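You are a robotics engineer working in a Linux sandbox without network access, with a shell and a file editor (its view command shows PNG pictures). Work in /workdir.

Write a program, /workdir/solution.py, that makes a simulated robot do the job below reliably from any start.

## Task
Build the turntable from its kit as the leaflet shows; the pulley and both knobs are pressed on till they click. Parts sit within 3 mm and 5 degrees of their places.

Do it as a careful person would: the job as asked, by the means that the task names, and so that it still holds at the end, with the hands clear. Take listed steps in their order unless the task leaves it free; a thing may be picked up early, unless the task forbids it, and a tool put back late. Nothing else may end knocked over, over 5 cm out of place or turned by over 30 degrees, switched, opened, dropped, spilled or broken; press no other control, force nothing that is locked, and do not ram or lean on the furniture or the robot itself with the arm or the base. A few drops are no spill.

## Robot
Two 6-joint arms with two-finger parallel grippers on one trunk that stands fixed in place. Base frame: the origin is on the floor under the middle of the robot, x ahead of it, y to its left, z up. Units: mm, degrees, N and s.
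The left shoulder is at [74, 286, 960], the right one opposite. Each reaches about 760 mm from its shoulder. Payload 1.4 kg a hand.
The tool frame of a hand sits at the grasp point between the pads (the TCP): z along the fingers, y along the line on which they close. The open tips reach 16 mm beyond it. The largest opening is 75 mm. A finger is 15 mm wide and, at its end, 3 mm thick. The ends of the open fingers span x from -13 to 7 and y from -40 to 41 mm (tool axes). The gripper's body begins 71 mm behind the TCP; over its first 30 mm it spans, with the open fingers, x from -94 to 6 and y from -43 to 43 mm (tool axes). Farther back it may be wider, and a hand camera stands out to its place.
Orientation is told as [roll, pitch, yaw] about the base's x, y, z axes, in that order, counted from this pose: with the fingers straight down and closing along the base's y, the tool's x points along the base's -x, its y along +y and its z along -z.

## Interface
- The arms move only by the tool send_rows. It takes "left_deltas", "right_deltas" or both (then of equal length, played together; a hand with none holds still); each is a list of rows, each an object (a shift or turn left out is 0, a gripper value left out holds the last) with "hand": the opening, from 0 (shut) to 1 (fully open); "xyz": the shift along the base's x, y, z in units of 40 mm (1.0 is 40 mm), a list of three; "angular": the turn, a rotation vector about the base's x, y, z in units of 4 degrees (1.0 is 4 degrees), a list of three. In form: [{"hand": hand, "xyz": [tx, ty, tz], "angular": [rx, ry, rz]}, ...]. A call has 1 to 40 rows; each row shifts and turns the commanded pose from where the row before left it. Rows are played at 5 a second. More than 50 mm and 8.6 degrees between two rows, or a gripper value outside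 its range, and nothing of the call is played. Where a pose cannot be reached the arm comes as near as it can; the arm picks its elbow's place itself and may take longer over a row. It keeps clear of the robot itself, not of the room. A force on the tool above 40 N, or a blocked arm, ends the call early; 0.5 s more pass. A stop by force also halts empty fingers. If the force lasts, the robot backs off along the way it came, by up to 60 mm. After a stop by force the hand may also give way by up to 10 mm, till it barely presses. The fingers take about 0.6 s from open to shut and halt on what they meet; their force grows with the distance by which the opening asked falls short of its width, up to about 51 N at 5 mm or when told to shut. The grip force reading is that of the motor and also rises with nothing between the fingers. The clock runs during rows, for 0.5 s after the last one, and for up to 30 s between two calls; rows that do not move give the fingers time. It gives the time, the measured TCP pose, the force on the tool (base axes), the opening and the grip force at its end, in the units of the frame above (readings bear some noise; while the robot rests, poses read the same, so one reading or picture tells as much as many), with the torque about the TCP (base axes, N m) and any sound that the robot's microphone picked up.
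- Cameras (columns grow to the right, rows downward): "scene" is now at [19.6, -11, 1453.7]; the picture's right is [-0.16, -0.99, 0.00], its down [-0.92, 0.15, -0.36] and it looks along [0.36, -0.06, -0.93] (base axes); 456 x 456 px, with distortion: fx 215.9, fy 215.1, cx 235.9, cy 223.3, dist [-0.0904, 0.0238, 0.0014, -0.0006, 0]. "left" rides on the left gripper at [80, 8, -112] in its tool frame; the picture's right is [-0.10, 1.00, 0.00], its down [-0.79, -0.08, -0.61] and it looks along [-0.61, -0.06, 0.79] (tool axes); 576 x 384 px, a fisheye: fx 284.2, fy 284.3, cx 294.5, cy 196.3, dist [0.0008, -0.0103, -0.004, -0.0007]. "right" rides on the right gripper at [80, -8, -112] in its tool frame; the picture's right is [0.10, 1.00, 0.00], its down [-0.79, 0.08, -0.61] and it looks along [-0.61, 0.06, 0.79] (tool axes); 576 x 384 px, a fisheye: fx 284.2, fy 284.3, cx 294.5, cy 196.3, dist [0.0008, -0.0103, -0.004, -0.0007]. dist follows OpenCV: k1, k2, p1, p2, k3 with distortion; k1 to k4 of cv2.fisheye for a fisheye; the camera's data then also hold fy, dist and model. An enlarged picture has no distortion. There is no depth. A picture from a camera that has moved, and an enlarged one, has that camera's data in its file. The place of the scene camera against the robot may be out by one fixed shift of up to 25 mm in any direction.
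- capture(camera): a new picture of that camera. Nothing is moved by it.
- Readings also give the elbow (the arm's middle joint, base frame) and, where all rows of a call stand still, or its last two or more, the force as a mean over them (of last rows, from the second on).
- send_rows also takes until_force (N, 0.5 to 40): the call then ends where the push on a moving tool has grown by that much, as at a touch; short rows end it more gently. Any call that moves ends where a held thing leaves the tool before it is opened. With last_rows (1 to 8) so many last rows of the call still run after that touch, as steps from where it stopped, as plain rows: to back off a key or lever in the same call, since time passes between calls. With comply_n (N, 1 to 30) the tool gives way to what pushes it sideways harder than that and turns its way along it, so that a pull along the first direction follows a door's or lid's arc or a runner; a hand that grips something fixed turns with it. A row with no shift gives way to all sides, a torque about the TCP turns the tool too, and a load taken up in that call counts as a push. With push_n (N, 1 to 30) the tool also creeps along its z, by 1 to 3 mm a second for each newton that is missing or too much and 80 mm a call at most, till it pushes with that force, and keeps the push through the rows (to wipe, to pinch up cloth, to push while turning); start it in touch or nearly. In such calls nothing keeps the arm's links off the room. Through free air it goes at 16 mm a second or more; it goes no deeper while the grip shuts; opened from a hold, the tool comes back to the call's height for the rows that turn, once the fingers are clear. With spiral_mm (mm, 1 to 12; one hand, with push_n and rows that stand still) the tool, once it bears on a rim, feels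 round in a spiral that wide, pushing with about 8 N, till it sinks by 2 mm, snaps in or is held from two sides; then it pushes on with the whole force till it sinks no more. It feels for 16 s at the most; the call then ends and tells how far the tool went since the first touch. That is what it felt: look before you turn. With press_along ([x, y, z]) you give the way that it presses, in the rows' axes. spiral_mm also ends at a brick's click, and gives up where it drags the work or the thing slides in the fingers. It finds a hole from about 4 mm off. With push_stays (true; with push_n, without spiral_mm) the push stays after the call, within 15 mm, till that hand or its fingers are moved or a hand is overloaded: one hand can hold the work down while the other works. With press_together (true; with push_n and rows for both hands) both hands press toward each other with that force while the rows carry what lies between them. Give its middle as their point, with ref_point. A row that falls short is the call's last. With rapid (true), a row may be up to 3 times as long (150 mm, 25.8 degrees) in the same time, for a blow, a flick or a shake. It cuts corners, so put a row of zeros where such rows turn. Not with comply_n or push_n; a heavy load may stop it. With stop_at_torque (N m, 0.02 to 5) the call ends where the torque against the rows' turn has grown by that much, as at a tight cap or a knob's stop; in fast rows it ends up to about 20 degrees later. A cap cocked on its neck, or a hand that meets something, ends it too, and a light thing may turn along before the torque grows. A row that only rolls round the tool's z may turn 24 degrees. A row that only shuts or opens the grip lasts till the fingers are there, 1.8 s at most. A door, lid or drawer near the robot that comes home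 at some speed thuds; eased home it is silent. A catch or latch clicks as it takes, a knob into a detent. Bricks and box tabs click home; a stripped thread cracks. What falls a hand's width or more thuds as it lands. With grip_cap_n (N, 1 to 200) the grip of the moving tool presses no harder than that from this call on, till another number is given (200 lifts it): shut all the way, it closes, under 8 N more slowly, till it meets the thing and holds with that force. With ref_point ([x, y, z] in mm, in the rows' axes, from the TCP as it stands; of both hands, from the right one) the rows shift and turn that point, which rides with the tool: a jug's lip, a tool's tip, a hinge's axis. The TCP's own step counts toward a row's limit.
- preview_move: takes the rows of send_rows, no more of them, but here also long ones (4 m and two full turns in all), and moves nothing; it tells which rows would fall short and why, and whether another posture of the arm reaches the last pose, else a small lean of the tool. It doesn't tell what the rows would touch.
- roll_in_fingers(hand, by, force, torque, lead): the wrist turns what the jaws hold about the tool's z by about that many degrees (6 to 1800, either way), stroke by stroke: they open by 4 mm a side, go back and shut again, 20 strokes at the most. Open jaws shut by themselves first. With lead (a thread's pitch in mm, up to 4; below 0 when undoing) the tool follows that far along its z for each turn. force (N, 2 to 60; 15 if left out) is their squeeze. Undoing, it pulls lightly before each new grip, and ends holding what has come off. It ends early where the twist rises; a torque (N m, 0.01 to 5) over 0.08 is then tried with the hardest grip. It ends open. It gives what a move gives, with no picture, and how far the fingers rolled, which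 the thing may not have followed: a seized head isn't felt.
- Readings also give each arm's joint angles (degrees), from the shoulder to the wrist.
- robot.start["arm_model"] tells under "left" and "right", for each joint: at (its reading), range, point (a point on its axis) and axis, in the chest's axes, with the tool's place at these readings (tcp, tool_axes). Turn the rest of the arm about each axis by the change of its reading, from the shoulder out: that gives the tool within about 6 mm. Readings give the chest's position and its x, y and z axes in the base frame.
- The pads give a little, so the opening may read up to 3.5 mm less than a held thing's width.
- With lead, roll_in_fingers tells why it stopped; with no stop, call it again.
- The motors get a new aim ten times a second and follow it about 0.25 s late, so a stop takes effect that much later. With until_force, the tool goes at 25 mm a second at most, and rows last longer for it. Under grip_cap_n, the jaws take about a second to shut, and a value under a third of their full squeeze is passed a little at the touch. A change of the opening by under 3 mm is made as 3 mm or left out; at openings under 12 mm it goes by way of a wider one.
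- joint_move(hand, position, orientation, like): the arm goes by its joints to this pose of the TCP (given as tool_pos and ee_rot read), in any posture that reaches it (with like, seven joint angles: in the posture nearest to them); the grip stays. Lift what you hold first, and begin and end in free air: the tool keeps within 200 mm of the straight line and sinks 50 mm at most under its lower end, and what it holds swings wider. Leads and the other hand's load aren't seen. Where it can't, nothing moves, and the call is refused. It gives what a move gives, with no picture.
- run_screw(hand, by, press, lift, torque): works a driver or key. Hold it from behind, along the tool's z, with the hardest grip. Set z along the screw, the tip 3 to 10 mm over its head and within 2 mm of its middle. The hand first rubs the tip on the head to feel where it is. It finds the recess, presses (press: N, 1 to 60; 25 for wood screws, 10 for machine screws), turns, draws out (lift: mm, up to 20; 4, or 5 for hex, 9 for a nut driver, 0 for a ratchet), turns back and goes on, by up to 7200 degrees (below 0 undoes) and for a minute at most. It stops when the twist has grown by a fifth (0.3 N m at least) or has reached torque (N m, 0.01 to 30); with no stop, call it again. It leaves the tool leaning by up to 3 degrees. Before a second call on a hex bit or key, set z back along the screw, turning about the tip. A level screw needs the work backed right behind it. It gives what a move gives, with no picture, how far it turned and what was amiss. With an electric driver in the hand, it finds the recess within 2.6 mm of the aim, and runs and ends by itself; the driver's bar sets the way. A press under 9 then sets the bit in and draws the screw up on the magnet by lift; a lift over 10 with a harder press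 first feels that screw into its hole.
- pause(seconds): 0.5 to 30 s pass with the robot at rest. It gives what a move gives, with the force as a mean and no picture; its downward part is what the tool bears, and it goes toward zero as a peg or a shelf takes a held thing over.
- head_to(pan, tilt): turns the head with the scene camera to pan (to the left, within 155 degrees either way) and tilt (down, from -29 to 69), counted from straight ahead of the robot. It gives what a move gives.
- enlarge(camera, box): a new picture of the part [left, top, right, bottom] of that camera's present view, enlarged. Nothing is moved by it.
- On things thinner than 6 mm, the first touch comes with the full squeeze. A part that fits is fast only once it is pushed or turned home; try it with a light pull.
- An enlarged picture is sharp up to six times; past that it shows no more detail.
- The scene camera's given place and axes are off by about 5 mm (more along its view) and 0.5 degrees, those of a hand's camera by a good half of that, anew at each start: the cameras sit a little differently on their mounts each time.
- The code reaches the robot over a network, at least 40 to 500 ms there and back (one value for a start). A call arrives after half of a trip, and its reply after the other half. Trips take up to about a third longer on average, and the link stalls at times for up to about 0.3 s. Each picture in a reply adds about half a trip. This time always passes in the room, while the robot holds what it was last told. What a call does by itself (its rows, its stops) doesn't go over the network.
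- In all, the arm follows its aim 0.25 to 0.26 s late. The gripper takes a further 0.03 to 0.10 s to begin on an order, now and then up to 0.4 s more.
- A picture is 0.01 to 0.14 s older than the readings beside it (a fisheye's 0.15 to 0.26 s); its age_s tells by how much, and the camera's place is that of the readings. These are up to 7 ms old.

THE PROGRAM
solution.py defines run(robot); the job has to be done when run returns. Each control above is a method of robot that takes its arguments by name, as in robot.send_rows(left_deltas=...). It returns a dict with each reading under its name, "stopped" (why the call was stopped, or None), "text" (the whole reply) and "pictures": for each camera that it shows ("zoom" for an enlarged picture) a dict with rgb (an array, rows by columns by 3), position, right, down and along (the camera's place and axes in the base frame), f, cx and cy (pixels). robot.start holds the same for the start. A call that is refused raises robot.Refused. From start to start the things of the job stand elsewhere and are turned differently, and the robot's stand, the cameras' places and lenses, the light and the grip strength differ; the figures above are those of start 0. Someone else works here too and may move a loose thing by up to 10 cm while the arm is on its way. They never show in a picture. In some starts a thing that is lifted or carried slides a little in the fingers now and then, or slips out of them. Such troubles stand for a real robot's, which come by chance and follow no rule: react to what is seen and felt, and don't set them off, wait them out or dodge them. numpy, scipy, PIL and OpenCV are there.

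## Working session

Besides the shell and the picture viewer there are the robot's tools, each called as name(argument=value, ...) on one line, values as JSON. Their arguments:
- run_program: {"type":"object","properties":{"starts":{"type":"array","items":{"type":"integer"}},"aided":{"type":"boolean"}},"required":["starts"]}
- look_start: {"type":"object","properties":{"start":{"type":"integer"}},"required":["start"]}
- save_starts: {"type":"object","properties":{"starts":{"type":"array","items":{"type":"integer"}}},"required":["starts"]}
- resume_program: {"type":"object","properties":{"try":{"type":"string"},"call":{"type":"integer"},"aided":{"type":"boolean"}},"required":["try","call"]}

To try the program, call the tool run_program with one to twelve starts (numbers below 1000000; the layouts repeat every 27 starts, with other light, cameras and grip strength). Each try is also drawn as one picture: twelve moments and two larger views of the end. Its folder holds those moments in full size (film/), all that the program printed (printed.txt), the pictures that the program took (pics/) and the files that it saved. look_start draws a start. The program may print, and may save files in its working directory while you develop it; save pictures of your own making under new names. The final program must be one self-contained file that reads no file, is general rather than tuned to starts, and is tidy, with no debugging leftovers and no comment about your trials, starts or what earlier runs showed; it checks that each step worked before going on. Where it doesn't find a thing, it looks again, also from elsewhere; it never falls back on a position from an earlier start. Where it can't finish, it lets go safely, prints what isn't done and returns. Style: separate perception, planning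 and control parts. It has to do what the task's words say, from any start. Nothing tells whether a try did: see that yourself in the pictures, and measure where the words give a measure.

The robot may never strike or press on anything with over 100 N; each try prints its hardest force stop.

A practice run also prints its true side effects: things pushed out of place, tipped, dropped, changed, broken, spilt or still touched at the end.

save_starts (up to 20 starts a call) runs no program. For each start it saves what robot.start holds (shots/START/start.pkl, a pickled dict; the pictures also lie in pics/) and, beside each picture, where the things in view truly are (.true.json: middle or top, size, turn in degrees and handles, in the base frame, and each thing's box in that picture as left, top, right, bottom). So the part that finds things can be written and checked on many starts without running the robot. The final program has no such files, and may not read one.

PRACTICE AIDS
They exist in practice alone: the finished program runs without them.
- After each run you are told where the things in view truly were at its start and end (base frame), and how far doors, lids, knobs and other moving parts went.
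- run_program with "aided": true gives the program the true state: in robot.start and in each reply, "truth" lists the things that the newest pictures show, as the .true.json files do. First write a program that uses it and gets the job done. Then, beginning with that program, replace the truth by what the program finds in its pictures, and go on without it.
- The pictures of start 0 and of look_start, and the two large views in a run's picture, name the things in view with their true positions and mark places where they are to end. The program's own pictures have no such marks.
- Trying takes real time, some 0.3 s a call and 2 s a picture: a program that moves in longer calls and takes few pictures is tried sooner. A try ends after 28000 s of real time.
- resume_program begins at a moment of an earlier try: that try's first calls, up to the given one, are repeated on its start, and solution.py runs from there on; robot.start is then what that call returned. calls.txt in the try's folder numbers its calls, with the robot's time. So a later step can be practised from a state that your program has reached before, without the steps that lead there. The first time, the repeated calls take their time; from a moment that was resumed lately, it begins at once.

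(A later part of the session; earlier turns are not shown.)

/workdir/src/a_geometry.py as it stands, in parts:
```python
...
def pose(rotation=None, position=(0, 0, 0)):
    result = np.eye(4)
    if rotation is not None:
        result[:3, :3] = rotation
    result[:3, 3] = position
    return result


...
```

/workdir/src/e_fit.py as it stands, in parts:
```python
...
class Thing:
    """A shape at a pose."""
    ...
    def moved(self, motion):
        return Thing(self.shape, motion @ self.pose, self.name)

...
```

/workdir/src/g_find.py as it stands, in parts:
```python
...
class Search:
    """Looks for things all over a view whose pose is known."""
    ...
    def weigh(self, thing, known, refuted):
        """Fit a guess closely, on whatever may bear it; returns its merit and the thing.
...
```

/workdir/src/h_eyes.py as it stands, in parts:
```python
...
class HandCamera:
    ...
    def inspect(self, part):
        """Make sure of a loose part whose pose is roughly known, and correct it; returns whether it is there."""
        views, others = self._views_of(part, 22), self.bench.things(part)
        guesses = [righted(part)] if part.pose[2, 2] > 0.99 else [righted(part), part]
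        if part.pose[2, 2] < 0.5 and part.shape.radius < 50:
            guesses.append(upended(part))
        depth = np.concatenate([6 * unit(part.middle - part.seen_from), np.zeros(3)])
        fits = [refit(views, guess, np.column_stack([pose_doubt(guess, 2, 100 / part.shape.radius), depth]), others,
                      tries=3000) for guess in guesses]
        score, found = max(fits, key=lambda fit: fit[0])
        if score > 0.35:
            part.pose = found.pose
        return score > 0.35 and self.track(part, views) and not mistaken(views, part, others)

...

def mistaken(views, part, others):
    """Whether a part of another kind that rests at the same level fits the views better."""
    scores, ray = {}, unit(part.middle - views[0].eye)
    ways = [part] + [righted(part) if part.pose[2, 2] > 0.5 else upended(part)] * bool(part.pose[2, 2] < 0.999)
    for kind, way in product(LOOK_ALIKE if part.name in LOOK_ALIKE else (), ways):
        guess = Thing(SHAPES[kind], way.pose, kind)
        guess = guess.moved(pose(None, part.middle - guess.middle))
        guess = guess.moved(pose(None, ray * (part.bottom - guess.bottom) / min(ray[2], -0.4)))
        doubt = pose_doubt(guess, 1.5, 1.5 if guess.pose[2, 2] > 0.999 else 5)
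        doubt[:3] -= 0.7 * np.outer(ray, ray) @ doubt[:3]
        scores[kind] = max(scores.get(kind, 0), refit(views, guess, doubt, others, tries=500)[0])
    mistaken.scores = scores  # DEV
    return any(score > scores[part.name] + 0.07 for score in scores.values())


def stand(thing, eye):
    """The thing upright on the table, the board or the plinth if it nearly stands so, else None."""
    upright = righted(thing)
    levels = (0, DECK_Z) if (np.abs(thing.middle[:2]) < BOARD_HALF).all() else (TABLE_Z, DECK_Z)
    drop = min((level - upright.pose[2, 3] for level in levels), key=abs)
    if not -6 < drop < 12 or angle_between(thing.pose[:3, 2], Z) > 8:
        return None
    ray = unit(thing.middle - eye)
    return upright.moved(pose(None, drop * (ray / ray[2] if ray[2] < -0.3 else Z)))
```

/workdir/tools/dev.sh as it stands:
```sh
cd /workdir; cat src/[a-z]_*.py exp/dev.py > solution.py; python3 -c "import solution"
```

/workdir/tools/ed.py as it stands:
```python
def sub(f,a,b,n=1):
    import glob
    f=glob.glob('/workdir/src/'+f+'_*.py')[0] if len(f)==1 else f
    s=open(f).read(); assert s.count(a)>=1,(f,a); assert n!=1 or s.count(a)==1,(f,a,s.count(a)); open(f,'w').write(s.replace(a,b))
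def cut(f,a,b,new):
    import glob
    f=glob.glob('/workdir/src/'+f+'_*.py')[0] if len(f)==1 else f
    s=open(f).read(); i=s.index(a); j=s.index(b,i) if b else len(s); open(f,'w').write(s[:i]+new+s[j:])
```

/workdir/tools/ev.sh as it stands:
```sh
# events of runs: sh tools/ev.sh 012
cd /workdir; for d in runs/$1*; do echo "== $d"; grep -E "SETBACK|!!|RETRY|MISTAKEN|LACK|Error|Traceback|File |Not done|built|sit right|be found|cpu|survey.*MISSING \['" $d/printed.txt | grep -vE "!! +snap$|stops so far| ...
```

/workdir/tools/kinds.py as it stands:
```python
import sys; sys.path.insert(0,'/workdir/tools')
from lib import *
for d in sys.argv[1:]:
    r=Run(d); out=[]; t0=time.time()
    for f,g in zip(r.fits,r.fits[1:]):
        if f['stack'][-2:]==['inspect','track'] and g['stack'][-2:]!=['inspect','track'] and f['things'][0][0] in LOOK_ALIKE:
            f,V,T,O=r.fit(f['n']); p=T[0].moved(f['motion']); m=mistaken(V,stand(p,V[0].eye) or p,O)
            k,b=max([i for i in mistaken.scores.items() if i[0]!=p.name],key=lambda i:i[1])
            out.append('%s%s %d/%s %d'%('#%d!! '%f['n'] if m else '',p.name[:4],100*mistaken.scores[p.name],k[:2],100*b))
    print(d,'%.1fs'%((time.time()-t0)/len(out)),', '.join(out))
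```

```bash
cd /workdir; cat src/d_kit.py src/i_plan.py
```

```text
# ============================================================================
# The kit. The world frame lies in the middle of the kit board's top, with x
# away from the robot. A part's frame lies at its foot, with z along its axis.
# ============================================================================

BOARD_HALF = np.array([190.0, 440.0])
TABLE_Z = -9.0
DECK_SIZE = (300, 230)
DECK_Z = 40.0       # the top of the plinth
SOCKET_Z = 22.0     # the floor of its holes

CENTRE_HOLE, MOTOR_HOLE, PILLAR_HOLE, REST_HOLE = (-35, -12), (-110, 85), (108, 62), (108, -20)
TONE_SHAFT, VOLUME_SHAFT, IDLER_POST = (-128, -92), (72, -92), (-107, 60)
PILLAR_HOLDER, REST_HOLDER, SPINDLE_HOLDER = (15, -200), (15, -270), (-130, -270)
TAIL_PIN = (0, 31)


def pin(width, low, high, chamfer, tip, at=(0, 0)):
    return [rod(width, low, high - chamfer, "steel", at=at, rims=BOTTOM),
            rod(width, high - chamfer, high, "steel", top=tip, at=at, rims=TOP)]


def peg(width, high, material):
    return [rod(width - 3, 0, 1.5, material, top=width, rims=BOTTOM), rod(width, 1.5, high, material, rims=TOP)]


def cap(width, seam, high, socket, material):
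    """A press-on cap: a sleeve with a socket, and a lid."""
    return [rod(width, 0, seam, material, holes=[bore(socket, 0, seam - 1, rims=BOTTOM)]),
            rod(width, seam, high - 0.4, material, rims=TOP)]


def make_board():
    x, y = BOARD_HALF - 6
    corners = [(-x, -y, 0), (x, -y, 0), (x, y, 0), (-x, y, 0)]
    grid = [((-x, k, 0), (x, k, 0)) for k in range(-400, 401, 50)]
    grid += [((k, -y, 0), (k, y, 0)) for k in range(-150, 151, 50)]
    return Shape([block(2 * BOARD_HALF, TABLE_Z, -1, "pine", rims=TOP)],
                 [(corners[k - 1], corners[k]) for k in range(4)], grid)


def make_plinth():
    holes = [bore(width, SOCKET_Z, DECK_Z, at, TOP)
             for width, at in ((23, CENTRE_HOLE), (33, MOTOR_HOLE), (17, PILLAR_HOLE))]
    holes.append(block((17, 11.2), SOCKET_Z, DECK_Z, None, REST_HOLE, rims=TOP))
    solids = [block(DECK_SIZE, 10, DECK_Z, "wood", holes=holes, rims=TOP)]
    for at in (TONE_SHAFT, VOLUME_SHAFT):
        solids += [rod(14, DECK_Z, 41.7, "steel", at=at), *pin(5.9, 41.7, 52, 2.1, 3.6, at)]
    return Shape(solids + [rod(11.9, DECK_Z, 58, "brass", at=IDLER_POST), *pin(6, 58, 76.2, 3, 3, IDLER_POST)])


BOARD = make_board()
PLINTH = make_plinth()
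HOLDERS = Shape([
    block((36, 36), 0, 18, "pine", PILLAR_HOLDER, [bore(17.8, 0, 18, PILLAR_HOLDER, TOP)]),
    block((30, 36), 0, 18, "pine", REST_HOLDER, [block((11.8, 17.8), 0, 18, None, REST_HOLDER, rims=TOP)]),
    block((36, 36), 0, 24, "pine", SPINDLE_HOLDER, [bore(9.6, 0, 24, SPINDLE_HOLDER, TOP)])])

SHAPES = {
    "bearing": Shape([*peg(22, 18, "brass"), rod(32, 18, 30, "brass", holes=[bore(8.5, 18, 30, rims=TOP)])]),
    "motor": Shape([*peg(32, 30, "blue"), rod(28.7, 30, 33.6, "steel"), *pin(5, 33.6, 46, 1.5, 3.2)]),
    "spindle": Shape([rod(7.9, 0, 21.2, "steel"), rod(27.9, 21.2, 25, "steel"), *pin(6.9, 25, 68, 3.4, 3.5)]),
    "pulley": Shape(cap(16, 13.9, 17, 5.7, "brass")),
    "knob": Shape(cap(24, 12.2, 15.8, 6.7, "cream")),
    "idler": Shape([rod(32, 0, 11, "green", holes=[bore(6.8, 0, 11)])]),
    "platter": Shape([rod(170, 0, 14, "steel", holes=[bore(151.4, 0, 14)]),
                      rod(30, 0, 14, "steel", holes=[bore(7.8, 0, 14)]),
                      *[block((66, 12), 0, 13.4, "steel", (44, 0), frame=pose(turn(Z, 90 * k))) for k in range(4)]]),
    "mat": Shape([rod(164, 0, 3, "cork", holes=[bore(8, 0, 3, rims=BOTTOM)]),
                  rod(38, 3, 15, "red", holes=[bore(8, 3, 15, rims=TOP)])]),
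    "rest": Shape([block((16, 10), 0, 18, "black"), block((22, 14), 18, 56, "black"),
                   *[block((5, 14), 56, 68, "black", (x, 0), rims=TOP) for x in (-8.5, 8.5)]]),
    "pillar": Shape([*peg(16, 18, "steel"), rod(28, 18, 52, "steel"), *pin(8, 52, 74, 3, 4.1)]),
    "tone arm": Shape([rod(24, 0, 18, "black", holes=[bore(8.7, 0, 18)]),
                       rod(9, -130, -11.5, "steel", frame=pose(turn(X, -90), (0, 0, 8.8))),
                       block((16, 30), 0, 6.5, "black", (0, 26)), *pin(6, 6.5, 24.3, 3, 3, TAIL_PIN),
                       block((17.5, 38), 10.5, 14.5, "black", (0, -149)),
                       block((13.5, 22), 0, 10.5, "red", (0, -153)),
                       block((15.5, 5), 12.5, 14.5, "black", (16.5, -154))]),
    "weight": Shape([rod(48, 0, 8, "black", holes=[bore(8, 0, 8, rims=BOTTOM)]), rod(29.8, 8, 25.4, "black")]),
    "ring": Shape([rod(26, 0, 14, "grey", holes=[bore(6.8, 0, 14)])]),
}

SYMMETRY = {"platter": 90, "rest": 180, "tone arm": 360}        # the other parts are round
TWO_SIDED = ("idler", "ring", "platter")
LOOK_ALIKE = ("bearing", "motor", "pulley", "knob", "idler", "weight", "ring")
LYING_TILT = {"bearing": 73, "spindle": 104, "weight": 117}     # the other parts lie level

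# A seat: where on its host a part goes, the heights of the part's foot when it is home and when it first
# touches, and whether it clicks.
Seat = namedtuple("Seat", "label kind host at home entry clicks", defaults=[False])
BUILD_ORDER = [
    Seat("bearing", "bearing", "plinth", CENTRE_HOLE, 22, 40),
    Seat("motor", "motor", "plinth", MOTOR_HOLE, 22, 40),
    Seat("spindle", "spindle", "bearing", (0, 0), 30.8, 52),
    Seat("pulley", "pulley", "motor", (0, 0), 55.8, 68, True),
    Seat("tone knob", "knob", "plinth", TONE_SHAFT, 41.7, 52, True),
    Seat("volume knob", "knob", "plinth", VOLUME_SHAFT, 41.7, 52, True),
    Seat("idler", "idler", "plinth", IDLER_POST, 58, 76),
    Seat("platter", "platter", "spindle", (0, 0), 56, 99),
    Seat("mat", "mat", "spindle", (0, 0), 70, 99),
    Seat("rest", "rest", "plinth", REST_HOLE, 22, 40),
    Seat("pillar", "pillar", "plinth", PILLAR_HOLE, 22, 40),
    Seat("tone arm", "tone arm", "pillar", (0, 0), 74, 96),
    Seat("weight", "weight", "spindle", (0, 0), 85, 99),
    Seat("ring", "ring", "tone arm", TAIL_PIN, 80.5, 98.3),
]

LEAFLET_LEAN = pose(turn(Y, 25))
LEAFLET = Shape([block((4, 424), 0, 300, "paper", (2, 0), frame=LEAFLET_LEAN)])

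# Brightness, red less green, and green less blue, in logarithms against the board's green.
COLOURS = {
    "black": ((-2.4, -0.5), (0.02, 0.18), (-0.32, -0.1)),
    "blue": ((-2.0, 0.2), (-0.6, -0.03), (-0.8, -0.32)),
    "brass": ((-1.6, 0.9), (0.08, 0.8), (0.42, 1.2)),
    "cork": ((-0.5, 0.7), (0.18, 0.42), (0.08, 0.33)),
    "cream": ((0.05, 1.2), (0.03, 0.17), (-0.26, -0.02)),
    "green": ((-1.8, 0.6), (-0.7, -0.22), (0.05, 0.45)),
    "grey": ((-1.8, 1.0), (0.02, 0.14), (-0.32, -0.12)),
    "red": ((-2.0, 0.6), (0.5, 1.8), (-0.35, 0.1)),
    "steel": ((-1.0, 1.2), (0.0, 0.14), (-0.33, -0.12)),
    "wood": ((-0.6, 0.5), (0.2, 0.45), (-0.14, 0.1)),
    "gleaming brass": ((0.45, 1.4), (0.03, 0.25), (-0.05, 0.6)),
}
MIRRORING = ("steel", "grey", "brass")


# ============================================================================
# Planning: grips, routes and paths
# ============================================================================

# Where the pads may sit on each part: width, place, span of the gripped faces, heights, bearings of the hand.
ACROSS_TUBE = [side + off for side in (90, 270) for off in range(-45, 46, 15)]
HOLDS = {
    "bearing": [(32, (0, 0), (18, 30), (24, 27, 28.5, 30), [0])],
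    "motor": [(32, (0, 0), (0, 30), (16, 24, 27, 28.5, 30), [0])],
    "spindle": [(7, (0, 0), (25, 64), (36, 44, 52, 58), [0])],
    "pulley": [(16, (0, 0), (0, 17), (9, 11, 13), [0])],
    "knob": [(24, (0, 0), (0, 16), (9, 11, 13), [0])],
    "idler": [(32, (0, 0), (0, 11), (6, 9, 10, 11.5), [0])],
    "platter": [(12, (x, 0), (0, 14), (10, 12), [0, 180]) for x in (28, 38, 50)],
    "mat": [(38, (0, 0), (3, 15), (12.5, 14, 15), [0])],
    "rest": [(14, (0, 0), (18, 56), (38, 50), [0]), (22, (0, 0), (18, 68), (38, 50, 60), [90])],
    "pillar": [(28, (0, 0), (18, 52), (23, 31, 39, 47), [0]), (16, (0, 0), (0, 16), (10,), [0])],
    "tone arm": [(24, (0, 0), (0, 18), (10, 12.5, 17), ACROSS_TUBE), (9, (0, -42), (0, 18), (9.5, 11.5), [90, 270])],
    "weight": [(30, (0, 0), (8, 26), (18, 20, 22), [0]), (48, (0, 0), (0, 8), (5,), [0])],
    "ring": [(26, (0, 0), (0, 14), (8, 10, 12), [0])],
}
PINCH = np.array([0.0, 0.0, 9.5])       # the middle of the pads, in the hand's frame
LEAST_OPENING = 10.0                    # beyond a part's width
RIGHTS_ITSELF = {"knob": 30, "ring": 30, "idler": 30, "weight": 30, "pulley": 20, "motor": 18, "bearing": 10}
STOP_COST = 6.0
LIFT = 25.0
HOVER = 12.0
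ABOVE_PARTS = 105.0                     # the height at which an empty hand passes over any loose part

Grips = namedtuple("Grips", "poses widths costs")
Leg = namedtuple("Leg", "cost side part grip width")


@cache
def grips_for(kind):
    """Poses of the hand in a part's frame. Thin parts that lie are taken with the very tips."""
    pitches = list(range(-70, 76, 5))
    if SHAPES[kind].radius < 60 and kind not in TWO_SIDED:
        pitches += [sign * pitch for sign in (1, -1) for pitch in (*range(80, 180, 10), 125, 135, 145)]
    grips = []
    for width, place, (low, high), heights, bearings in HOLDS[kind]:
        for height, bearing, pitch in product(heights, bearings, pitches):
            rotation = turn(Z, bearing) @ turn(Y, -pitch) @ FINGERS_DOWN
            for inset in (0, 3) if width <= 16 and kind not in SYMMETRY and 30 <= abs(pitch) <= 150 else (0,):
                point = np.array([*place, height if abs(pitch) <= 90 else low + high - height], float)
                point -= inset * np.sign(pitch) * turn(Z, bearing)[:, 0]
                cost = 0.3 * max(0, height + 6 - high) + 0.02 * height + 0.04 * norm(place) + 0.3 * inset
                grips.append((pose(rotation, point - rotation @ PINCH), width, cost))
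    return Grips(*(np.array(column, float) for column in zip(*grips)))


@cache
def equal_turns(step):
    return np.array([pose(turn(Z, yaw)) for yaw in range(0, 360, step)])


def hand_balls(hands, gaps):
    local = HAND_BALLS + np.multiply.outer(np.multiply.outer(gaps, HAND_SIDES / 2), Y)
    return local @ np.swapaxes(hands[..., :3, :3], -1, -2) + hands[..., None, :3, 3]


def distances(centres, reach, obstacles):
    """For each solid of the obstacles, the balls that come within their reach of it, and how near."""
    rows, balls = (index.ravel() for index in np.indices(centres.shape[:2]))
    centres = centres.reshape(-1, 3)
    for thing in obstacles:
        skin, near = apply(thing.pose, thing.shape.skin), np.arange(len(centres))
        for axis in (2, 1, 0):
            low, high = skin[:, axis].min(), skin[:, axis].max()
            near = near[np.abs(centres[near, axis] - (low + high) / 2) < (high - low) / 2 + reach[balls[near]]]
        local = apply(inverse(thing.pose), centres[near])
        for solid in thing.shape.solids if len(near) else ():
            yield rows[near], balls[near], solid.distance(local)


def crowding(hands, gaps, obstacles, strict=1.0):
    """The cost of hand poses for coming near things; the farther from the tips, the more room is wanted."""
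    margins = 1.4 + 0.04 * np.linalg.norm(HAND_BALLS - (0, 0, 15), axis=1)
    total = np.zeros(len(hands))
    for rows, balls, distance in distances(hand_balls(hands, gaps), HAND_RADII + 4 * margins, obstacles):
        room = np.full(len(hands), np.inf)
        np.minimum.at(room, rows, (distance - HAND_RADII[balls]) / margins[balls])
        cost = 8 * np.exp(-1.8 * np.abs(room)) + 60 * np.maximum(0.9 * strict - room, 0)
        total += np.where(room > 0.3 * strict, cost, np.inf)
    return total


def straining(model, hands, stroke, strict=1.0):
    """The cost of hand poses, and of rising from them, for coming near the end of the arm's reach."""
    posture, spare = model.posture_for(hands)
    spare = np.minimum(spare, model.posture_for(shifted(hands, stroke * Z))[1])
    cost = 8 * np.exp(-np.abs(spare) / 2.8) + 8 * np.maximum(4 * strict - spare, 0) + (posture[..., 5] / 180) ** 2
    return np.where(spare > 1.5 * strict, cost, np.inf)


def opening_for(hand, width, obstacles, most):
    """The widest opening for which there is room."""
    gaps = np.linspace(min(width + most, FULL_GAP), width + 7, 8)
    costs = np.minimum(crowding(np.array([hand] * len(gaps)), gaps, obstacles, 0), 99)
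    return gaps[np.argmax(costs <= min(costs[-1], 50) + 0.25)] if costs[-1] < 99 else gaps[-1]


class Router:
    """Plans how a part gets to its seat: by which hand and grip, and by way of which stops on the board.

    Tables of costs run over places of the part, hands, grips and the turns that leave the part the same.
    """

    def __init__(self, kind, goal, stroke, models, obstacles, failed=()):
        self.kind, self.stroke, self.models, self.obstacles, self.failed = kind, stroke, models, obstacles, failed
        self.shape, self.grips = SHAPES[kind], grips_for(kind)
        self.turns = equal_turns(SYMMETRY.get(kind, 10))
        self.goals = goal @ equal_turns(15)[:6 if kind == "platter" else 1]
        self.goal_costs = np.minimum(np.arange(len(self.goals)), 1) * 4.0
        self.stops = []         # batches of places, their turns, and the cost of going on from each
        self.breadth = 0
        self.onward = self._cheapest(self._table(self.goals, self.turns, self.grips, stroke), self.goal_costs)

    def first_leg(self, part, hands, inertia):
        """How to pick the part up where it is; the inertia is the cost of turning a hand from how it is now."""
        places = np.array([part.pose] + [upended(part).pose] * (self.kind in TWO_SIDED))
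        table = self._table(places, self.turns, self.grips, LIFT)
        grips = self.turns[None] @ self.grips.poses[:, None]
        for k, side in enumerate(self.models):
            change = np.abs(places[:, None, None] @ grips - hands[side])[..., :3, :3].max((-1, -2))
            table[:, k] += inertia * np.minimum(1, 3 * change) ** 2
        while self._worth_more_stops((table + self.onward[..., None]).min()) and np.isfinite(table.min()):
            self._add_stops()
        totals = table + self.onward[..., None]
        place, side, grip, step = np.unravel_index(totals.argmin(), totals.shape)
        return Leg(totals.min(), list(self.models)[side], places[place], grips[grip, step], self.grips.widths[grip])

    def next_place(self, side, held, width, to_seat=True):
        """Where to take a part that is held so: its pose there, or None, and whether that is its seat."""
        grip = Grips(inverse(held)[None], np.array([width]), np.zeros(1))
        while True:
            best = (np.inf, None, False)
            for places, turns, onward in [(self.goals, self.turns, self.goal_costs - 4)] * to_seat + self.stops:
                if self.kind not in SYMMETRY:
                    turns = turns @ pose(turn(Z, 90 - np.degrees(np.arctan2(held[1, 1], held[1, 0]))))
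                seat = places is self.goals
                table = self._table(places, turns, grip, self.stroke if seat else LIFT, 0.4)
                totals = table[:, list(self.models).index(side), 0] + onward[:, None]
                if totals.min(initial=np.inf) < best[0]:
                    place, step = np.unravel_index(totals.argmin(), totals.shape)
                    best = (totals.min(), places[place] @ turns[step], seat)
            if not self._worth_more_stops(best[0]):
                return best[1:]
            self._add_stops()

    def _worth_more_stops(self, cost):
        return cost > 10 + 12 * self.breadth and self.breadth < 2

    def _table(self, places, turns, grips, stroke, strict=1.0):
        hands = places[:, None, None] @ turns[None, None] @ grips.poses[None, :, None]
        shape = hands.shape[:3]
        hands, grip = hands.reshape(-1, 4, 4), np.indices(shape)[1].ravel()
        costs = np.full((len(self.models), len(hands)), np.inf)
        level = np.flatnonzero((hands[:, 2, 2] < -0.2) & (np.abs(hands[:, 2, 1]) < 0.65))
        for some in np.array_split(level, 1 + len(level) // 4000):
            costs[:, some] = [straining(model, hands[some], stroke, strict) for model in self.models.values()]
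            some = some[np.isfinite(costs[:, some]).any(0)]
            lean = np.degrees(np.arccos(np.minimum(-hands[some, 2, 2], 1)))
            widths = grips.widths[grip[some]]
            room = np.maximum(crowding(hands[some], widths + LEAST_OPENING, self.obstacles, strict),
                              crowding(hands[some], widths, [t for t in self.obstacles if t is not TABLE], strict))
            costs[:, some] += room + (lean / 35) ** 2 + grips.costs[grip[some]] / 2
        if grips is self.grips:
            costs += self._grip_costs[:, grip] / 2
        return costs.reshape(-1, *shape).swapaxes(0, 1)

    @cached_property
    def _grip_costs(self):
        """For each hand, the cost of coming near the part itself, and of gripping it in a way that has failed."""
        room = crowding(self.grips.poses, self.grips.widths + LEAST_OPENING, [Thing(self.shape, np.eye(4))])
        costs = np.array([room] * len(self.models))
        for leg in self.failed:
            unlike = np.linalg.norm(self.grips.poses[:, 2, :3] - leg.grip[2, :3], axis=1)
            costs[list(self.models).index(leg.side)] += 1 + 3 * np.exp(-(unlike / 0.3) ** 2)
        return costs

    @staticmethod
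    def _cheapest(table, onward):
        return (table.min(-1) + onward[:, None, None]).min(0, initial=np.inf)

    def _add_stops(self):
        """Also think of setting the part down on the way: upright at first, then leaning or lying too."""
        self.breadth += 1
        spots = lattice(25 - BOARD_HALF, BOARD_HALF - 25, 41.2).reshape(-1, 3)
        batches = []
        for rotation, turns, penalty, falls_upright in self._attitudes():
            places = shifted(np.array([resting(self.shape, rotation)] * len(spots)), spots)
            if not falls_upright:
                free = self._free(places)
            table = self._table(places[free], turns, self.grips, LIFT).min(-1, keepdims=True)
            batches.append((places[free], turns, penalty, table, batches[0][3] if falls_upright else table))
        for _ in range(4):
            self.stops = [(places, turns, STOP_COST + penalty + (leaving[..., 0] + self.onward).min((1, 2)))
                          for places, turns, penalty, _, leaving in batches]
            for batch, stop in zip(batches, self.stops):
                self.onward = np.minimum(self.onward, self._cheapest(batch[3], stop[2]))

    def _attitudes(self):
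        """Ways to set the part down: its rotation, equal turns, a penalty, and whether it then falls upright."""
        if self.kind in SYMMETRY:
            yaws = range(0, SYMMETRY[self.kind], 30)
            ways = [(turn(Z, yaw), self.turns, 0, False) for yaw in yaws]
        else:
            ways = [(np.eye(3), equal_turns(20), 3 * (self.kind == "spindle"), False)]
        if self.breadth > 1 and self.shape.radius < 60:
            headings = [turn(Z, yaw) for yaw in range(0, 360, 30)]
            leans = [share * RIGHTS_ITSELF[self.kind] for share in (0.5, 1) if self.kind in RIGHTS_ITSELF]
            ways += [(heading @ turn(Y, lean), equal_turns(180), 1 + k, True)
                     for k, lean in enumerate(leans) for heading in headings]
            if self.kind != "idler":
                lying = turn(Y, LYING_TILT.get(self.kind, 90))
                ways += [(heading @ lying, equal_turns(180), 2, False) for heading in headings]
        return ways

    def _free(self, places):
        """Which places leave room round the part, well within the board."""
        skin = self.shape.skin[::2] @ places[0, :3, :3].T + places[:, None, :3, 3]
        free = (np.abs(skin[..., :2]) < BOARD_HALF - 6).all((1, 2))
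        others = [thing for thing in self.obstacles if thing is not TABLE]
        for rows, _, distance in distances(skin, np.full(skin.shape[1], 14), others):
            free[rows[distance < 14]] = False
        return free


def eased(count):
    return (1 - np.cos(np.pi * np.arange(1, count + 1) / count)) / 2


def straight(start, goal, pace=30.0):
    """Hand poses along a straight line, one for each row."""
    rows = max(norm((goal - start)[:3, 3]) / pace, angle_of(goal @ inverse(start)) / 7)
    return [between(start, goal, share) for share in eased(int(1.6 * rows) + 1)]


def swing(model, start, goal, pace=40.0):
    """Hand poses along which the joints turn evenly."""
    a, b = (model.posture_for(hand)[0] for hand in (start, goal))
    probe = model.hand_at(np.linspace(a, b, 11))
    rows = 10 * max(max(norm((q - p)[:3, 3]) / pace, angle_of(q @ inverse(p)) / 7.5) for p, q in zip(probe, probe[1:]))
    return list(model.hand_at(a + np.outer(eased(int(1.6 * rows) + 1), b - a)))


def raised(model, hand, rise):
    """The hand's pose that much higher, and drawn in as far as the arm's reach demands."""
    out = unit((hand[:3, 3] - model.root) * (1, 1, 0))
    shifts = np.outer(sorted(range(-200, 100, 4), key=abs), out) + rise * Z
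    spare = model.posture_for(shifted(np.array([hand] * len(shifts)), shifts))[1]
    return shifted(hand, shifts[np.argmax(np.minimum(spare, np.clip(model.posture_for(hand)[1], 2, 4) - 0.01))])


def plan_path(model, start, goal, gap, load, obstacles):
    """The lowest way up, across and down that keeps the hand and the points of its load clear."""
    radii = np.concatenate([HAND_RADII, np.zeros(len(load))])
    far = norm((goal - start)[:2, 3]) > 50
    lowest = max(start[2, 3], goal[2, 3], ABOVE_PARTS if far and not len(load) else 0)
    best = (np.inf, None)
    for tucked, rise in product((False, True), range(0, 211, 15)):
        marks = [raised(model, hand, lowest + rise - hand[2, 3]) for hand in (start, goal)]
        if tucked:
            marks[1:1] = [drawn_in(model, hand) for hand in marks]
        path = straight(start, marks[0])
        for a, b in zip(marks, marks[1:]):
            path += swing(model, a, b)
        hands = model.hand_at(model.posture_for(np.array([start] + path + straight(marks[-1], goal)))[0])
        centres = np.concatenate([hand_balls(hands, gap), [apply(hand, load) for hand in hands]], 1)
        centres = np.concatenate([centres[:1], (centres[1:] + centres[:-1]) / 2, centres[1:]])
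        aside = np.minimum(*(np.linalg.norm((centres - centres[k])[..., :2], axis=-1) for k in (0, -1)))
        wanted, lacks = np.minimum(0.5 * aside - 1, 16) + radii, np.zeros(len(centres))
        for rows, balls, distance in distances(centres, radii + 16, obstacles):
            np.maximum.at(lacks, rows, (wanted[rows, balls] - distance) * (aside[rows, balls] > 1))
        lack = (lacks ** 3).sum()
        if lack < 0.7 * best[0]:
            best = (lack, hands[1:])
            plan_path.lack = lacks.max(); plan_path.info = (tucked, rise, centres[lacks.argmax()], aside[lacks.argmax()], wanted[lacks.argmax()], hands)  # DEV
        if lack < 1:
            break
    return best[1]


def drawn_in(model, hand):
    """An easy pose with the fingers down, at the bearing and the height of the given one."""
    bearing = turn(Z, model.posture_for(hand)[0][0])
    return pose(bearing @ FINGERS_DOWN, (*(model.root + 380 * bearing[:, 0])[:2], hand[2, 3]))


def spots_to_search(bench, eye, radius):
    """The middles of patches that cover the table, first those that are hidden from the eye or in doubt."""
    spots = lattice(*TABLE_AREA, 12, 6).reshape(-1, 3)
    spots[bench.plinth.distance(spots + 20 * Z) < 0, 2] += DECK_Z
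    things = [thing for thing in bench.things()[1:] if thing is not bench.leaflet]
    clear = np.min([thing.distance(spots + 3 * Z) for thing in things], 0) > 7
    spots = spots[clear & ~bench.leaflet.hides(eye, spots, 0)]
    weights = 0.02 + np.any([thing.hides(eye, spots, 3) for thing in things], 0)
    for thing in bench.refuted:
        weights += np.linalg.norm(spots - thing.middle, axis=1) < 25
    near = np.linalg.norm((spots[:, None] - spots[::3])[..., :2], axis=-1) < radius
    while (weights @ near).max() > 0.6:
        patch = near[:, (weights @ near).argmax()]
        yield (spots[patch & (weights > 0)].min(0) + spots[patch & (weights > 0)].max(0)) / 2
        weights[patch] = 0


def lookout(model, mount, spot, obstacles):
    """The cost and the pose of a hand high up whose camera looks steeply down on a spot, past the fingers."""
    low, high = JOINT_LIMITS.T * (0.6, 0.9, 1, 0.9, 0.4, 0.9) + np.outer((18, -10), np.arange(6) == 2)
    hands = model.hand_at(np.random.default_rng(0).uniform(low, high, (150000, 6)))
    hands = hands[(np.abs(hands[:, 2, 3] - 190) < 50) & (hands[:, 2, 2] < -0.6)]
    cameras = hands @ mount
    sights = spot - cameras[:, :3, 3]
    aimed = (unit(sights) * (cameras[:, :3, :3] @ turn(X, 20)[:, 2])).sum(1)
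    costs = 400 * (1 - aimed) + 12 * unit(sights)[:, 2] + np.abs(np.linalg.norm(sights, axis=1) - 330) / 40
    best = np.argsort(costs)[:300]
    costs = costs[best] + 5 * crowding(hands[best], np.full(len(best), FULL_GAP), obstacles, 3)
    return costs.min(), hands[best[costs.argmin()]]
```

```bash
cd /workdir; cat > /tmp/e.py <<'EOF'
exec(open('tools/ed.py').read())
cut('h','def mistaken(views, part, others):','def stand(thing, eye):','''def mistaken(view, part, others):
    """Whether a part of another kind suits the view clearly better, by its edges and colours."""
    search, merits = Search(view), {}
    for kind in LOOK_ALIKE if part.name in LOOK_ALIKE else ():
        guess = Thing(SHAPES[kind], part.pose, kind)
        merits[kind] = search.weigh(guess.moved(pose(None, part.middle - guess.middle)), others, ())[0]
    mistaken.scores = merits  # DEV
    return any(merit > max(merits[part.name] + 0.1, 0.45) for merit in merits.values())


''')
sub('h','not mistaken(views, part, others)','not mistaken(views[-1], part, others)')
EOF
python3 /tmp/e.py; sed -i 's/m=mistaken(V,/m=mistaken(V[-1],/' tools/kinds.py; time python3 tools/kinds.py 012_start5 012_start10 012_start12 012_start13 011_start23
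```

```text
012_start5 1.4s bear 85/mo 13, moto 30/be 17, pull 71/kn 6, pull 73/be 9, pull 81/kn 22, pull 78/kn 17, pull 72/be 9, pull 79/kn 22, pull 72/be 9, pull 77/kn 7, pull 76/kn 10, pull 70/be 9, pull 66/kn 18
012_start10 0.9s bear 90/we 11, moto 43/kn 19, moto 41/kn 18, moto 48/ri 18, moto 47/ri 23, moto 48/ri 22, pull 78/kn 15, pull 43/mo 16, pull 49/kn 7, #410!! knob 31/ri 67, knob 68/ri 36, knob 58/ri 24, idle 71/ri 15
012_start12 0.7s bear 77/mo 17, moto 31/be 34, pull 68/kn 11, knob 68/pu 36, knob 76/ri 30, idle 75/be 16, idle 32/kn 21, idle 77/ri 15, idle 0/be 0, idle 61/ri 15, weig 65/ri 32, ring 79/kn 25, ring 72/kn 35, ring 76/kn 32
012_start13 0.6s bear 73/pu 15Traceback (most recent call last):
  File "/workdir/tools/kinds.py", line 5, in <module>
    for f,g in zip(r.fits,r.fits[1:]):
                   ^^^^^^
AttributeError: 'Run' object has no attribute 'fits'. Did you mean: 'fit'?

real	0m40.222s
user	1m15.517s
sys	0m0.207s
```

```bash
cd /workdir; export OMP_NUM_THREADS=1; sh tools/dev.sh; cat tools/plans.py | head -60; (time python3 tools/plans.py 12 > /tmp/p12.txt 2>&1) 2>&1 | grep real & python3 tools/plans.py 7 > /tmp/p7.txt 2>&1; wait; cut -c1-170 /tmp/p12.txt | tail -32;  cut -c1-170 /tmp/p7.txt | tail -32
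```

```text
import sys; sys.path.insert(0,'/workdir/tools')
from lib import *
def sim(s,only=None):
    L,B=pickle.load(open(f'/workdir/layouts/{s}.pkl','rb')); b=Bench()
    b.plinth=Thing(PLINTH,L[0][1],'plinth'); b.leaflet=Thing(LEAFLET,L[-1][1],'leaflet'); b.trunk=Thing(TRUNK,pose(None,(0,0,960)-B),'trunk')
    b.loose=[Thing(SHAPES[n],p,n) for n,p in L[1:-1]]; eye=np.array([20,0,1450])-B
    b.loose=[stand(t,eye) or t for t in b.loose]
    M={h:ArmModel(np.add((0,0,960),r)) for h,r in ARM_ROOTS.items()}
    for m in M.values(): m.base=pose(None,-B)
    H={h:m.hand_at(Hand.PARKED*(np.sign(m.root[1]+B[1]),1,1,1,1,np.sign(m.root[1]+B[1]))) for h,m in M.items()}; out=[]; t0=time.time()
    for seat in BUILD_ORDER:
        P=[p for p in b.loose if p.name==seat.kind]; o=seat.label.replace(' ','')[:6]+':'
        if P and (not only or seat.label in only):
            p=P[0]
            for k in range(5):
                R=Router(seat.kind,b.place_of(seat),seat.entry-seat.home+12,M,b.obstacles(p)); leg=R.first_leg(p,H,0.6)
                if np.isinf(leg.cost): o+='FAIL'; break
                p.pose=leg.part; LH=leg.part@leg.grip; held=inverse(leg.grip); w,seated=R.next_place(leg.side,held,leg.width); g=w@inverse(held)
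                plan_path(M[leg.side],shifted(LH,LIFT*Z),shifted(g,(seat.entry-seat.home+12 if seated else 12)*Z),leg.width,apply(held,p.shape.hull),b.obstacles(p))
                o+=('%.0f='%leg.cost if k==0 else '')+'%s%.0f>%.0f'%(leg.side[0].upper(),angle_between(LH[:3,2],-Z),angle_between(g[:3,2],-Z))+('LACK%.0f'%plan_path.lack if plan_path.lack>1 else '')
                if only and plan_path.lack>1:
                    tk,ri,c,a,wn,hs=plan_path.info; print(tk,ri,hs[0,:3,3],hs[-1,:3,3],c[24])
                    for ob in b.obstacles(p):
                        l=wn-ob.distance(c); k=l.argmax()
                        if l[k]>1: print(ob.name,k,len(HAND_BALLS),c[k],a[k],l[k])
                if seated: break
                t=angle_between(w[:3,2],Z); o+='(t%.0f)'%t if t>1 else ','; p.pose=w
                if 1<t<45: p.pose=pose(None,p.middle*(1,1,0))
            out.append(o)
        if P: b.loose.remove(P[0])
        b.fitted[seat.label]=Thing(SHAPES[seat.kind],b.place_of(seat),seat.kind)
    print(s,'%.0fs'%(time.time()-t0),' '.join(out),flush=True)
if __name__=='__main__': sim(int(sys.argv[1]),sys.argv[2:])
real	0m13.866s
12 13s bearin:3=R5>5 motor:8=R45>45 spindl:2=R10>10 pulley:4=R30>30 tonekn:3=R17>45 volume:2=R5>5 idler:17=R6>30,L45>45 platte:5=L20>20 mat:4=L25>25 rest:1=R0>0 pillar:3=
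7 8s bearin:7=R24>60 motor:7=R40>40 spindl:3=R30>30 pulley:4=R35>35 tonekn:7=L50>50 volume:5=R40>40 idler:10=R50>50 platte:5=L30>30 mat:5=L35>35 rest:1=R10>10 pillar:1=R0
```

run_program(starts=[5,10,12,13])

```text
start 5: the program ran to its end; ended at 853 s after 638 calls; force stops 0; side effects: none; picture: runs/013_start5/film.png
truly, at the start (base frame, mm): turntable plinth middle [415.0, 0.0, 797.0], turned -90.0 degrees; brass bearing middle [374.0, -193.0, 774.0], turned -41.0 degrees; steel spindle middle [328.0, -435.0, 793.0], turned 148.0 degrees; spoked platter middle [341.0, 358.0, 766.0], turned 3.0 degrees; cork mat middle [533.0, 371.0, 766.0], turned -176.0 degrees; record weight middle [308.0, -316.0, 772.0], turned 82.0 degrees; blue motor middle [591.0, -158.0, 782.0], turned 111.0 degrees; idler wheel middle [408.0, -381.0, 764.0], turned 32.0 degrees; arm pillar middle [253.0, 21.0, 796.0], turned 46.0 degrees; arm rest middle [450.0, -270.0, 793.0], turned -90.0 degrees; tone arm middle [536.0, -303.0, 771.0], turned 0.0 degrees; counterweight ring middle [589.0, -301.0, 766.0], turned -175.0 degrees; brass pulley middle [446.0, -449.0, 758.0], turned 120.0 degrees; cream knob middle [340.0, -248.0, 767.0], turned 166.0 degrees; cream knob middle [489.0, -369.0, 767.0], turned -38.0 degrees; turntable kit board middle [435.0, 0.0, 766.0], turned -90.0 degrees
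truly, at the end (base frame, mm): turntable plinth middle [415.0, 0.0, 797.0], turned -90.0 degrees; steel spindle middle [403.0, 35.0, 823.0], turned 177.0 degrees; spoked platter middle [404.0, 35.0, 822.0], turned -90.0 degrees; cork mat middle [403.0, 35.0, 836.0], turned -166.0 degrees; record weight middle [403.0, 35.0, 857.0], turned 74.0 degrees; blue motor middle [500.0, 110.0, 804.0], turned 121.0 degrees; idler wheel middle [474.0, 107.0, 822.0], turned 72.0 degrees; arm pillar middle [477.0, -108.0, 818.0], turned 75.0 degrees; arm rest middle [395.0, -107.0, 815.0], turned -90.0 degrees; tone arm middle [414.0, -112.0, 845.0], turned -92.0 degrees; counterweight ring middle [508.0, -110.0, 846.0], turned 74.0 degrees; brass pulley middle [500.0, 110.0, 823.0], turned -111.0 degrees; cream knob middle [323.0, -72.0, 809.0], turned 165.0 degrees; cream knob middle [323.0, 128.0, 809.0], turned 122.0 degrees

start 10: the program ran to its end; ended at 1466 s after 531 calls; force stops 1, the hardest at 44 N; side effects: none; picture: runs/013_start10/film.png
truly, at the start (base frame, mm): turntable plinth middle [465.0, 50.0, 797.0], turned -90.0 degrees; brass bearing middle [335.0, -268.0, 774.0], turned -119.0 degrees; steel spindle middle [429.0, -256.0, 793.0], turned 93.0 degrees; spoked platter middle [395.0, 350.0, 766.0], turned -90.0 degrees; cork mat middle [609.0, 381.0, 766.0], turned 41.0 degrees; record weight middle [349.0, -370.0, 772.0], turned -26.0 degrees; blue motor middle [633.0, 54.0, 782.0], turned -157.0 degrees; idler wheel middle [428.0, -149.0, 764.0], turned 56.0 degrees; arm pillar middle [760.0, -244.0, 764.0], turned -92.0 degrees; arm rest middle [500.0, -220.0, 793.0], turned -90.0 degrees; tone arm middle [586.0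, -253.0, 771.0], turned 0.0 degrees; counterweight ring middle [340.0, -132.0, 766.0], turned 168.0 degrees; brass pulley middle [532.0, -353.0, 767.0], turned 157.0 degrees; cream knob middle [309.0, -212.0, 767.0], turned -40.0 degrees; cream knob middle [658.0, -106.0, 767.0], turned 85.0 degrees; turntable kit board middle [485.0, 50.0, 766.0], turned -90.0 degrees
truly, at the end (base frame, mm): turntable plinth middle [465.0, 50.0, 797.0], turned -90.0 degrees; brass bearing middle [453.0, 86.0, 796.0], turned -64.0 degrees; steel spindle middle [453.0, 86.0, 823.0], turned 33.0 degrees; spoked platter middle [395.0, 350.0, 766.0], turned -90.0 degrees; cork mat middle [609.0, 381.0, 766.0], turned 41.0 degrees; record weight middle [349.0, -370.0, 772.0], turned -26.0 degrees; blue motor middle [550.0, 160.0, 804.0], turned -136.0 degrees; idler wheel middle [428.0, -149.0, 764.0], turned 56.0 degrees; arm pillar middle [760.0, -244.0, 764.0], turned -92.0 degrees; arm rest middle [500.0, -220.0, 793.0], turned -90.0 degrees; tone arm middle [586.0, -253.0, 771.0], turned 0.0 degrees; counterweight ring middle [340.0, -132.0, 766.0], turned 168.0 degrees; brass pulley middle [318.0, 252.0, 767.0], turned -121.0 degrees; cream knob middle [309.0, -212.0, 767.0], turned -40.0 degrees; cream knob middle [658.0, -106.0, 767.0], turned 85.0 degrees

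start 12: the program ran to its end; ended at 898 s after 804 calls; force stops 0; side effects: none; picture: runs/013_start12/film.png
truly, at the start (base frame, mm): turntable plinth middle [483.0, -33.0, 797.0], turned -163.0 degrees; brass bearing middle [400.0, -225.0, 774.0], turned 121.0 degrees; steel spindle middle [321.0, -489.0, 793.0], turned -174.0 degrees; spoked platter middle [398.0, 292.0, 766.0], turned 68.0 degrees; cork mat middle [642.0, 319.0, 766.0], turned -133.0 degrees; record weight middle [360.0, -414.0, 772.0], turned 70.0 degrees; blue motor middle [307.0, -252.0, 782.0], turned -97.0 degrees; idler wheel middle [291.0, -424.0, 763.0], turned 2.0 degrees; arm pillar middle [661.0, -389.0, 796.0], turned -176.0 degrees; arm rest middle [500.0, -320.0, 793.0], turned -90.0 degrees; tone arm middle [586.0, -353.0, 771.0], turned 0.0 degrees; counterweight ring middle [523.0, -446.0, 766.0], turned 132.0 degrees; cream knob middle [445.0, -500.0, 762.0], turned -155.0 degrees; cream knob middle [454.0, -291.0, 767.0], turned -110.0 degrees; turntable kit board middle [485.0, -50.0, 766.0], turned -90.0 degrees
truly, at the end (base frame, mm): turntable plinth middle [483.0, -33.0, 797.0], turned -163.0 degrees; steel spindle middle [514.0, -11.0, 823.0], turned 147.0 degrees; spoked platter middle [514.0, -10.0, 822.0], turned 17.0 degrees; cork mat middle [515.0, -11.0, 836.0], turned -166.0 degrees; record weight middle [515.0, -11.0, 857.0], turned -94.0 degrees; blue motor middle [613.0, -82.0, 804.0], turned 41.0 degrees; idler wheel middle [603.0, -60.0, 822.0], turned -29.0 degrees; arm pillar middle [398.0, -124.0, 818.0], turned -140.0 degrees; arm rest middle [374.0, -45.0, 815.0], turned 17.0 degrees; tone arm middle [375.0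, -64.0, 845.0], turned -165.0 degrees; counterweight ring middle [405.0, -154.0, 846.0], turned 168.0 degrees; brass pulley middle [613.0, -82.0, 823.0], turned -114.0 degrees; cream knob middle [579.0, 92.0, 809.0], turned -26.0 degrees; cream knob middle [388.0, 34.0, 809.0], turned -134.0 degrees

start 13: the program ran to its end; ended at 1469 s after 437 calls; force stops 0; side effects: none; picture: runs/013_start13/film.png
truly, at the start (base frame, mm): turntable plinth middle [463.0, -11.0, 797.0], turned -87.0 degrees; brass bearing middle [251.0, 103.0, 774.0], turned -117.0 degrees; steel spindle middle [377.0, -209.0, 770.0], turned -78.0 degrees; spoked platter middle [345.0, 300.0, 766.0], turned -90.0 degrees; cork mat middle [628.0, 308.0, 766.0], turned 75.0 degrees; record weight middle [269.0, -421.0, 772.0], turned -177.0 degrees; blue motor middle [347.0, -477.0, 766.0], turned -4.0 degrees; idler wheel middle [612.0, -344.0, 764.0], turned 91.0 degrees; arm pillar middle [253.0, -156.0, 796.0], turned -14.0 degrees; arm rest middle [450.0, -270.0, 793.0], turned -90.0 degrees; tone arm middle [536.0, -303.0, 771.0], turned 0.0 degrees; counterweight ring middle [293.0, -79.0, 766.0], turned -99.0 degrees; brass pulley middle [246.0, -296.0, 767.0], turned 117.0 degrees; cream knob middle [381.0, -364.0, 767.0], turned 156.0 degrees; cream knob middle [596.0, -263.0, 767.0], turned -68.0 degrees; turntable kit board middle [435.0, 0.0, 766.0], turned -90.0 degrees
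truly, at the end (base frame, mm): turntable plinth middle [463.0, -11.0, 797.0], turned -87.0 degrees; brass bearing middle [450.0, 23.0, 796.0], turned -68.0 degrees; steel spindle middle [377.0, -209.0, 770.0], turned -78.0 degrees; spoked platter middle [345.0, 300.0, 766.0], turned -90.0 degrees; cork mat middle [628.0, 308.0, 766.0], turned 75.0 degrees; record weight middle [269.0, -421.0, 772.0], turned -177.0 degrees; blue motor middle [541.0, 103.0, 804.0], turned 74.0 degrees; idler wheel middle [612.0, -344.0, 764.0], turned 91.0 degrees; arm pillar middle [253.0, -156.0, 796.0], turned -14.0 degrees; arm rest middle [450.0, -270.0, 793.0], turned -90.0 degrees; tone arm middle [536.0, -303.0, 771.0], turned 0.0 degrees; counterweight ring middle [293.0, -79.0, 766.0], turned -99.0 degrees; brass pulley middle [246.0, -296.0, 767.0], turned 117.0 degrees; cream knob middle [381.0, -364.0, 767.0], turned 156.0 degrees; cream knob middle [596.0, -263.0, 767.0], turned -68.0 degrees
```

```bash
cd /workdir; sh tools/ev.sh 013 150 22
```

```text
== runs/013_start10
170x303 !! stopped in row 18 (right hand): the held thing left the tool; the commanded thud
171x305 SETBACK the pulley slipped out of the fingers
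228x413 !! stopped in row 5 (right hand): the force on the tool passed its limit at 44
231x420 RETRY pulley
256x501 SETBACK the pulley isn't where it was seen
270x512 survey MISSING ['pulley']
306x684 SETBACK the pulley isn't where it was seen
320x698 survey MISSING ['pulley']
363x884 SETBACK the pulley isn't where it was seen
377x895 survey MISSING ['pulley']
440x1167 SETBACK the pulley can't be gripped where it seems to be
454x1180 survey MISSING ['pulley']
464x1236 SETBACK the pulley can't be gripped where it seems to be
477x1248 survey MISSING ['pulley']
pulley: can't be found
Not done: pulley, tone knob, volume knob, idler, platter, mat, rest, pillar, tone arm, weight, ring
531x1465 cpu 374
== runs/013_start12
100x151 RETRY motor
160x207 RETRY spindle
272x320 RETRY tone knob
421x486 RETRY idler
494x564 RETRY platter
667x751 RETRY pillar
The turntable is built.
804x898 cpu 160
== runs/013_start13
154x337 SETBACK the spindle can't be gripped where it seems to be
169x356 survey MISSING ['spindle']
198x504 SETBACK the spindle can't be gripped where it seems to be
211x515 survey MISSING ['spindle']
222x587 SETBACK the spindle isn't where it was seen
236x599 survey MISSING ['spindle']
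331x1056 SETBACK the spindle can't be gripped where it seems to be
346x1074 survey MISSING ['spindle']
spindle: can't be found
Not done: spindle, pulley, tone knob, volume knob, idler, platter, mat, rest, pillar, tone arm, weight, ring
437x1469 cpu 415
== runs/013_start5
566x759 SETBACK the ring is no longer where it was
617x826 RETRY ring
The turntable is built.
638x853 cpu 141
```

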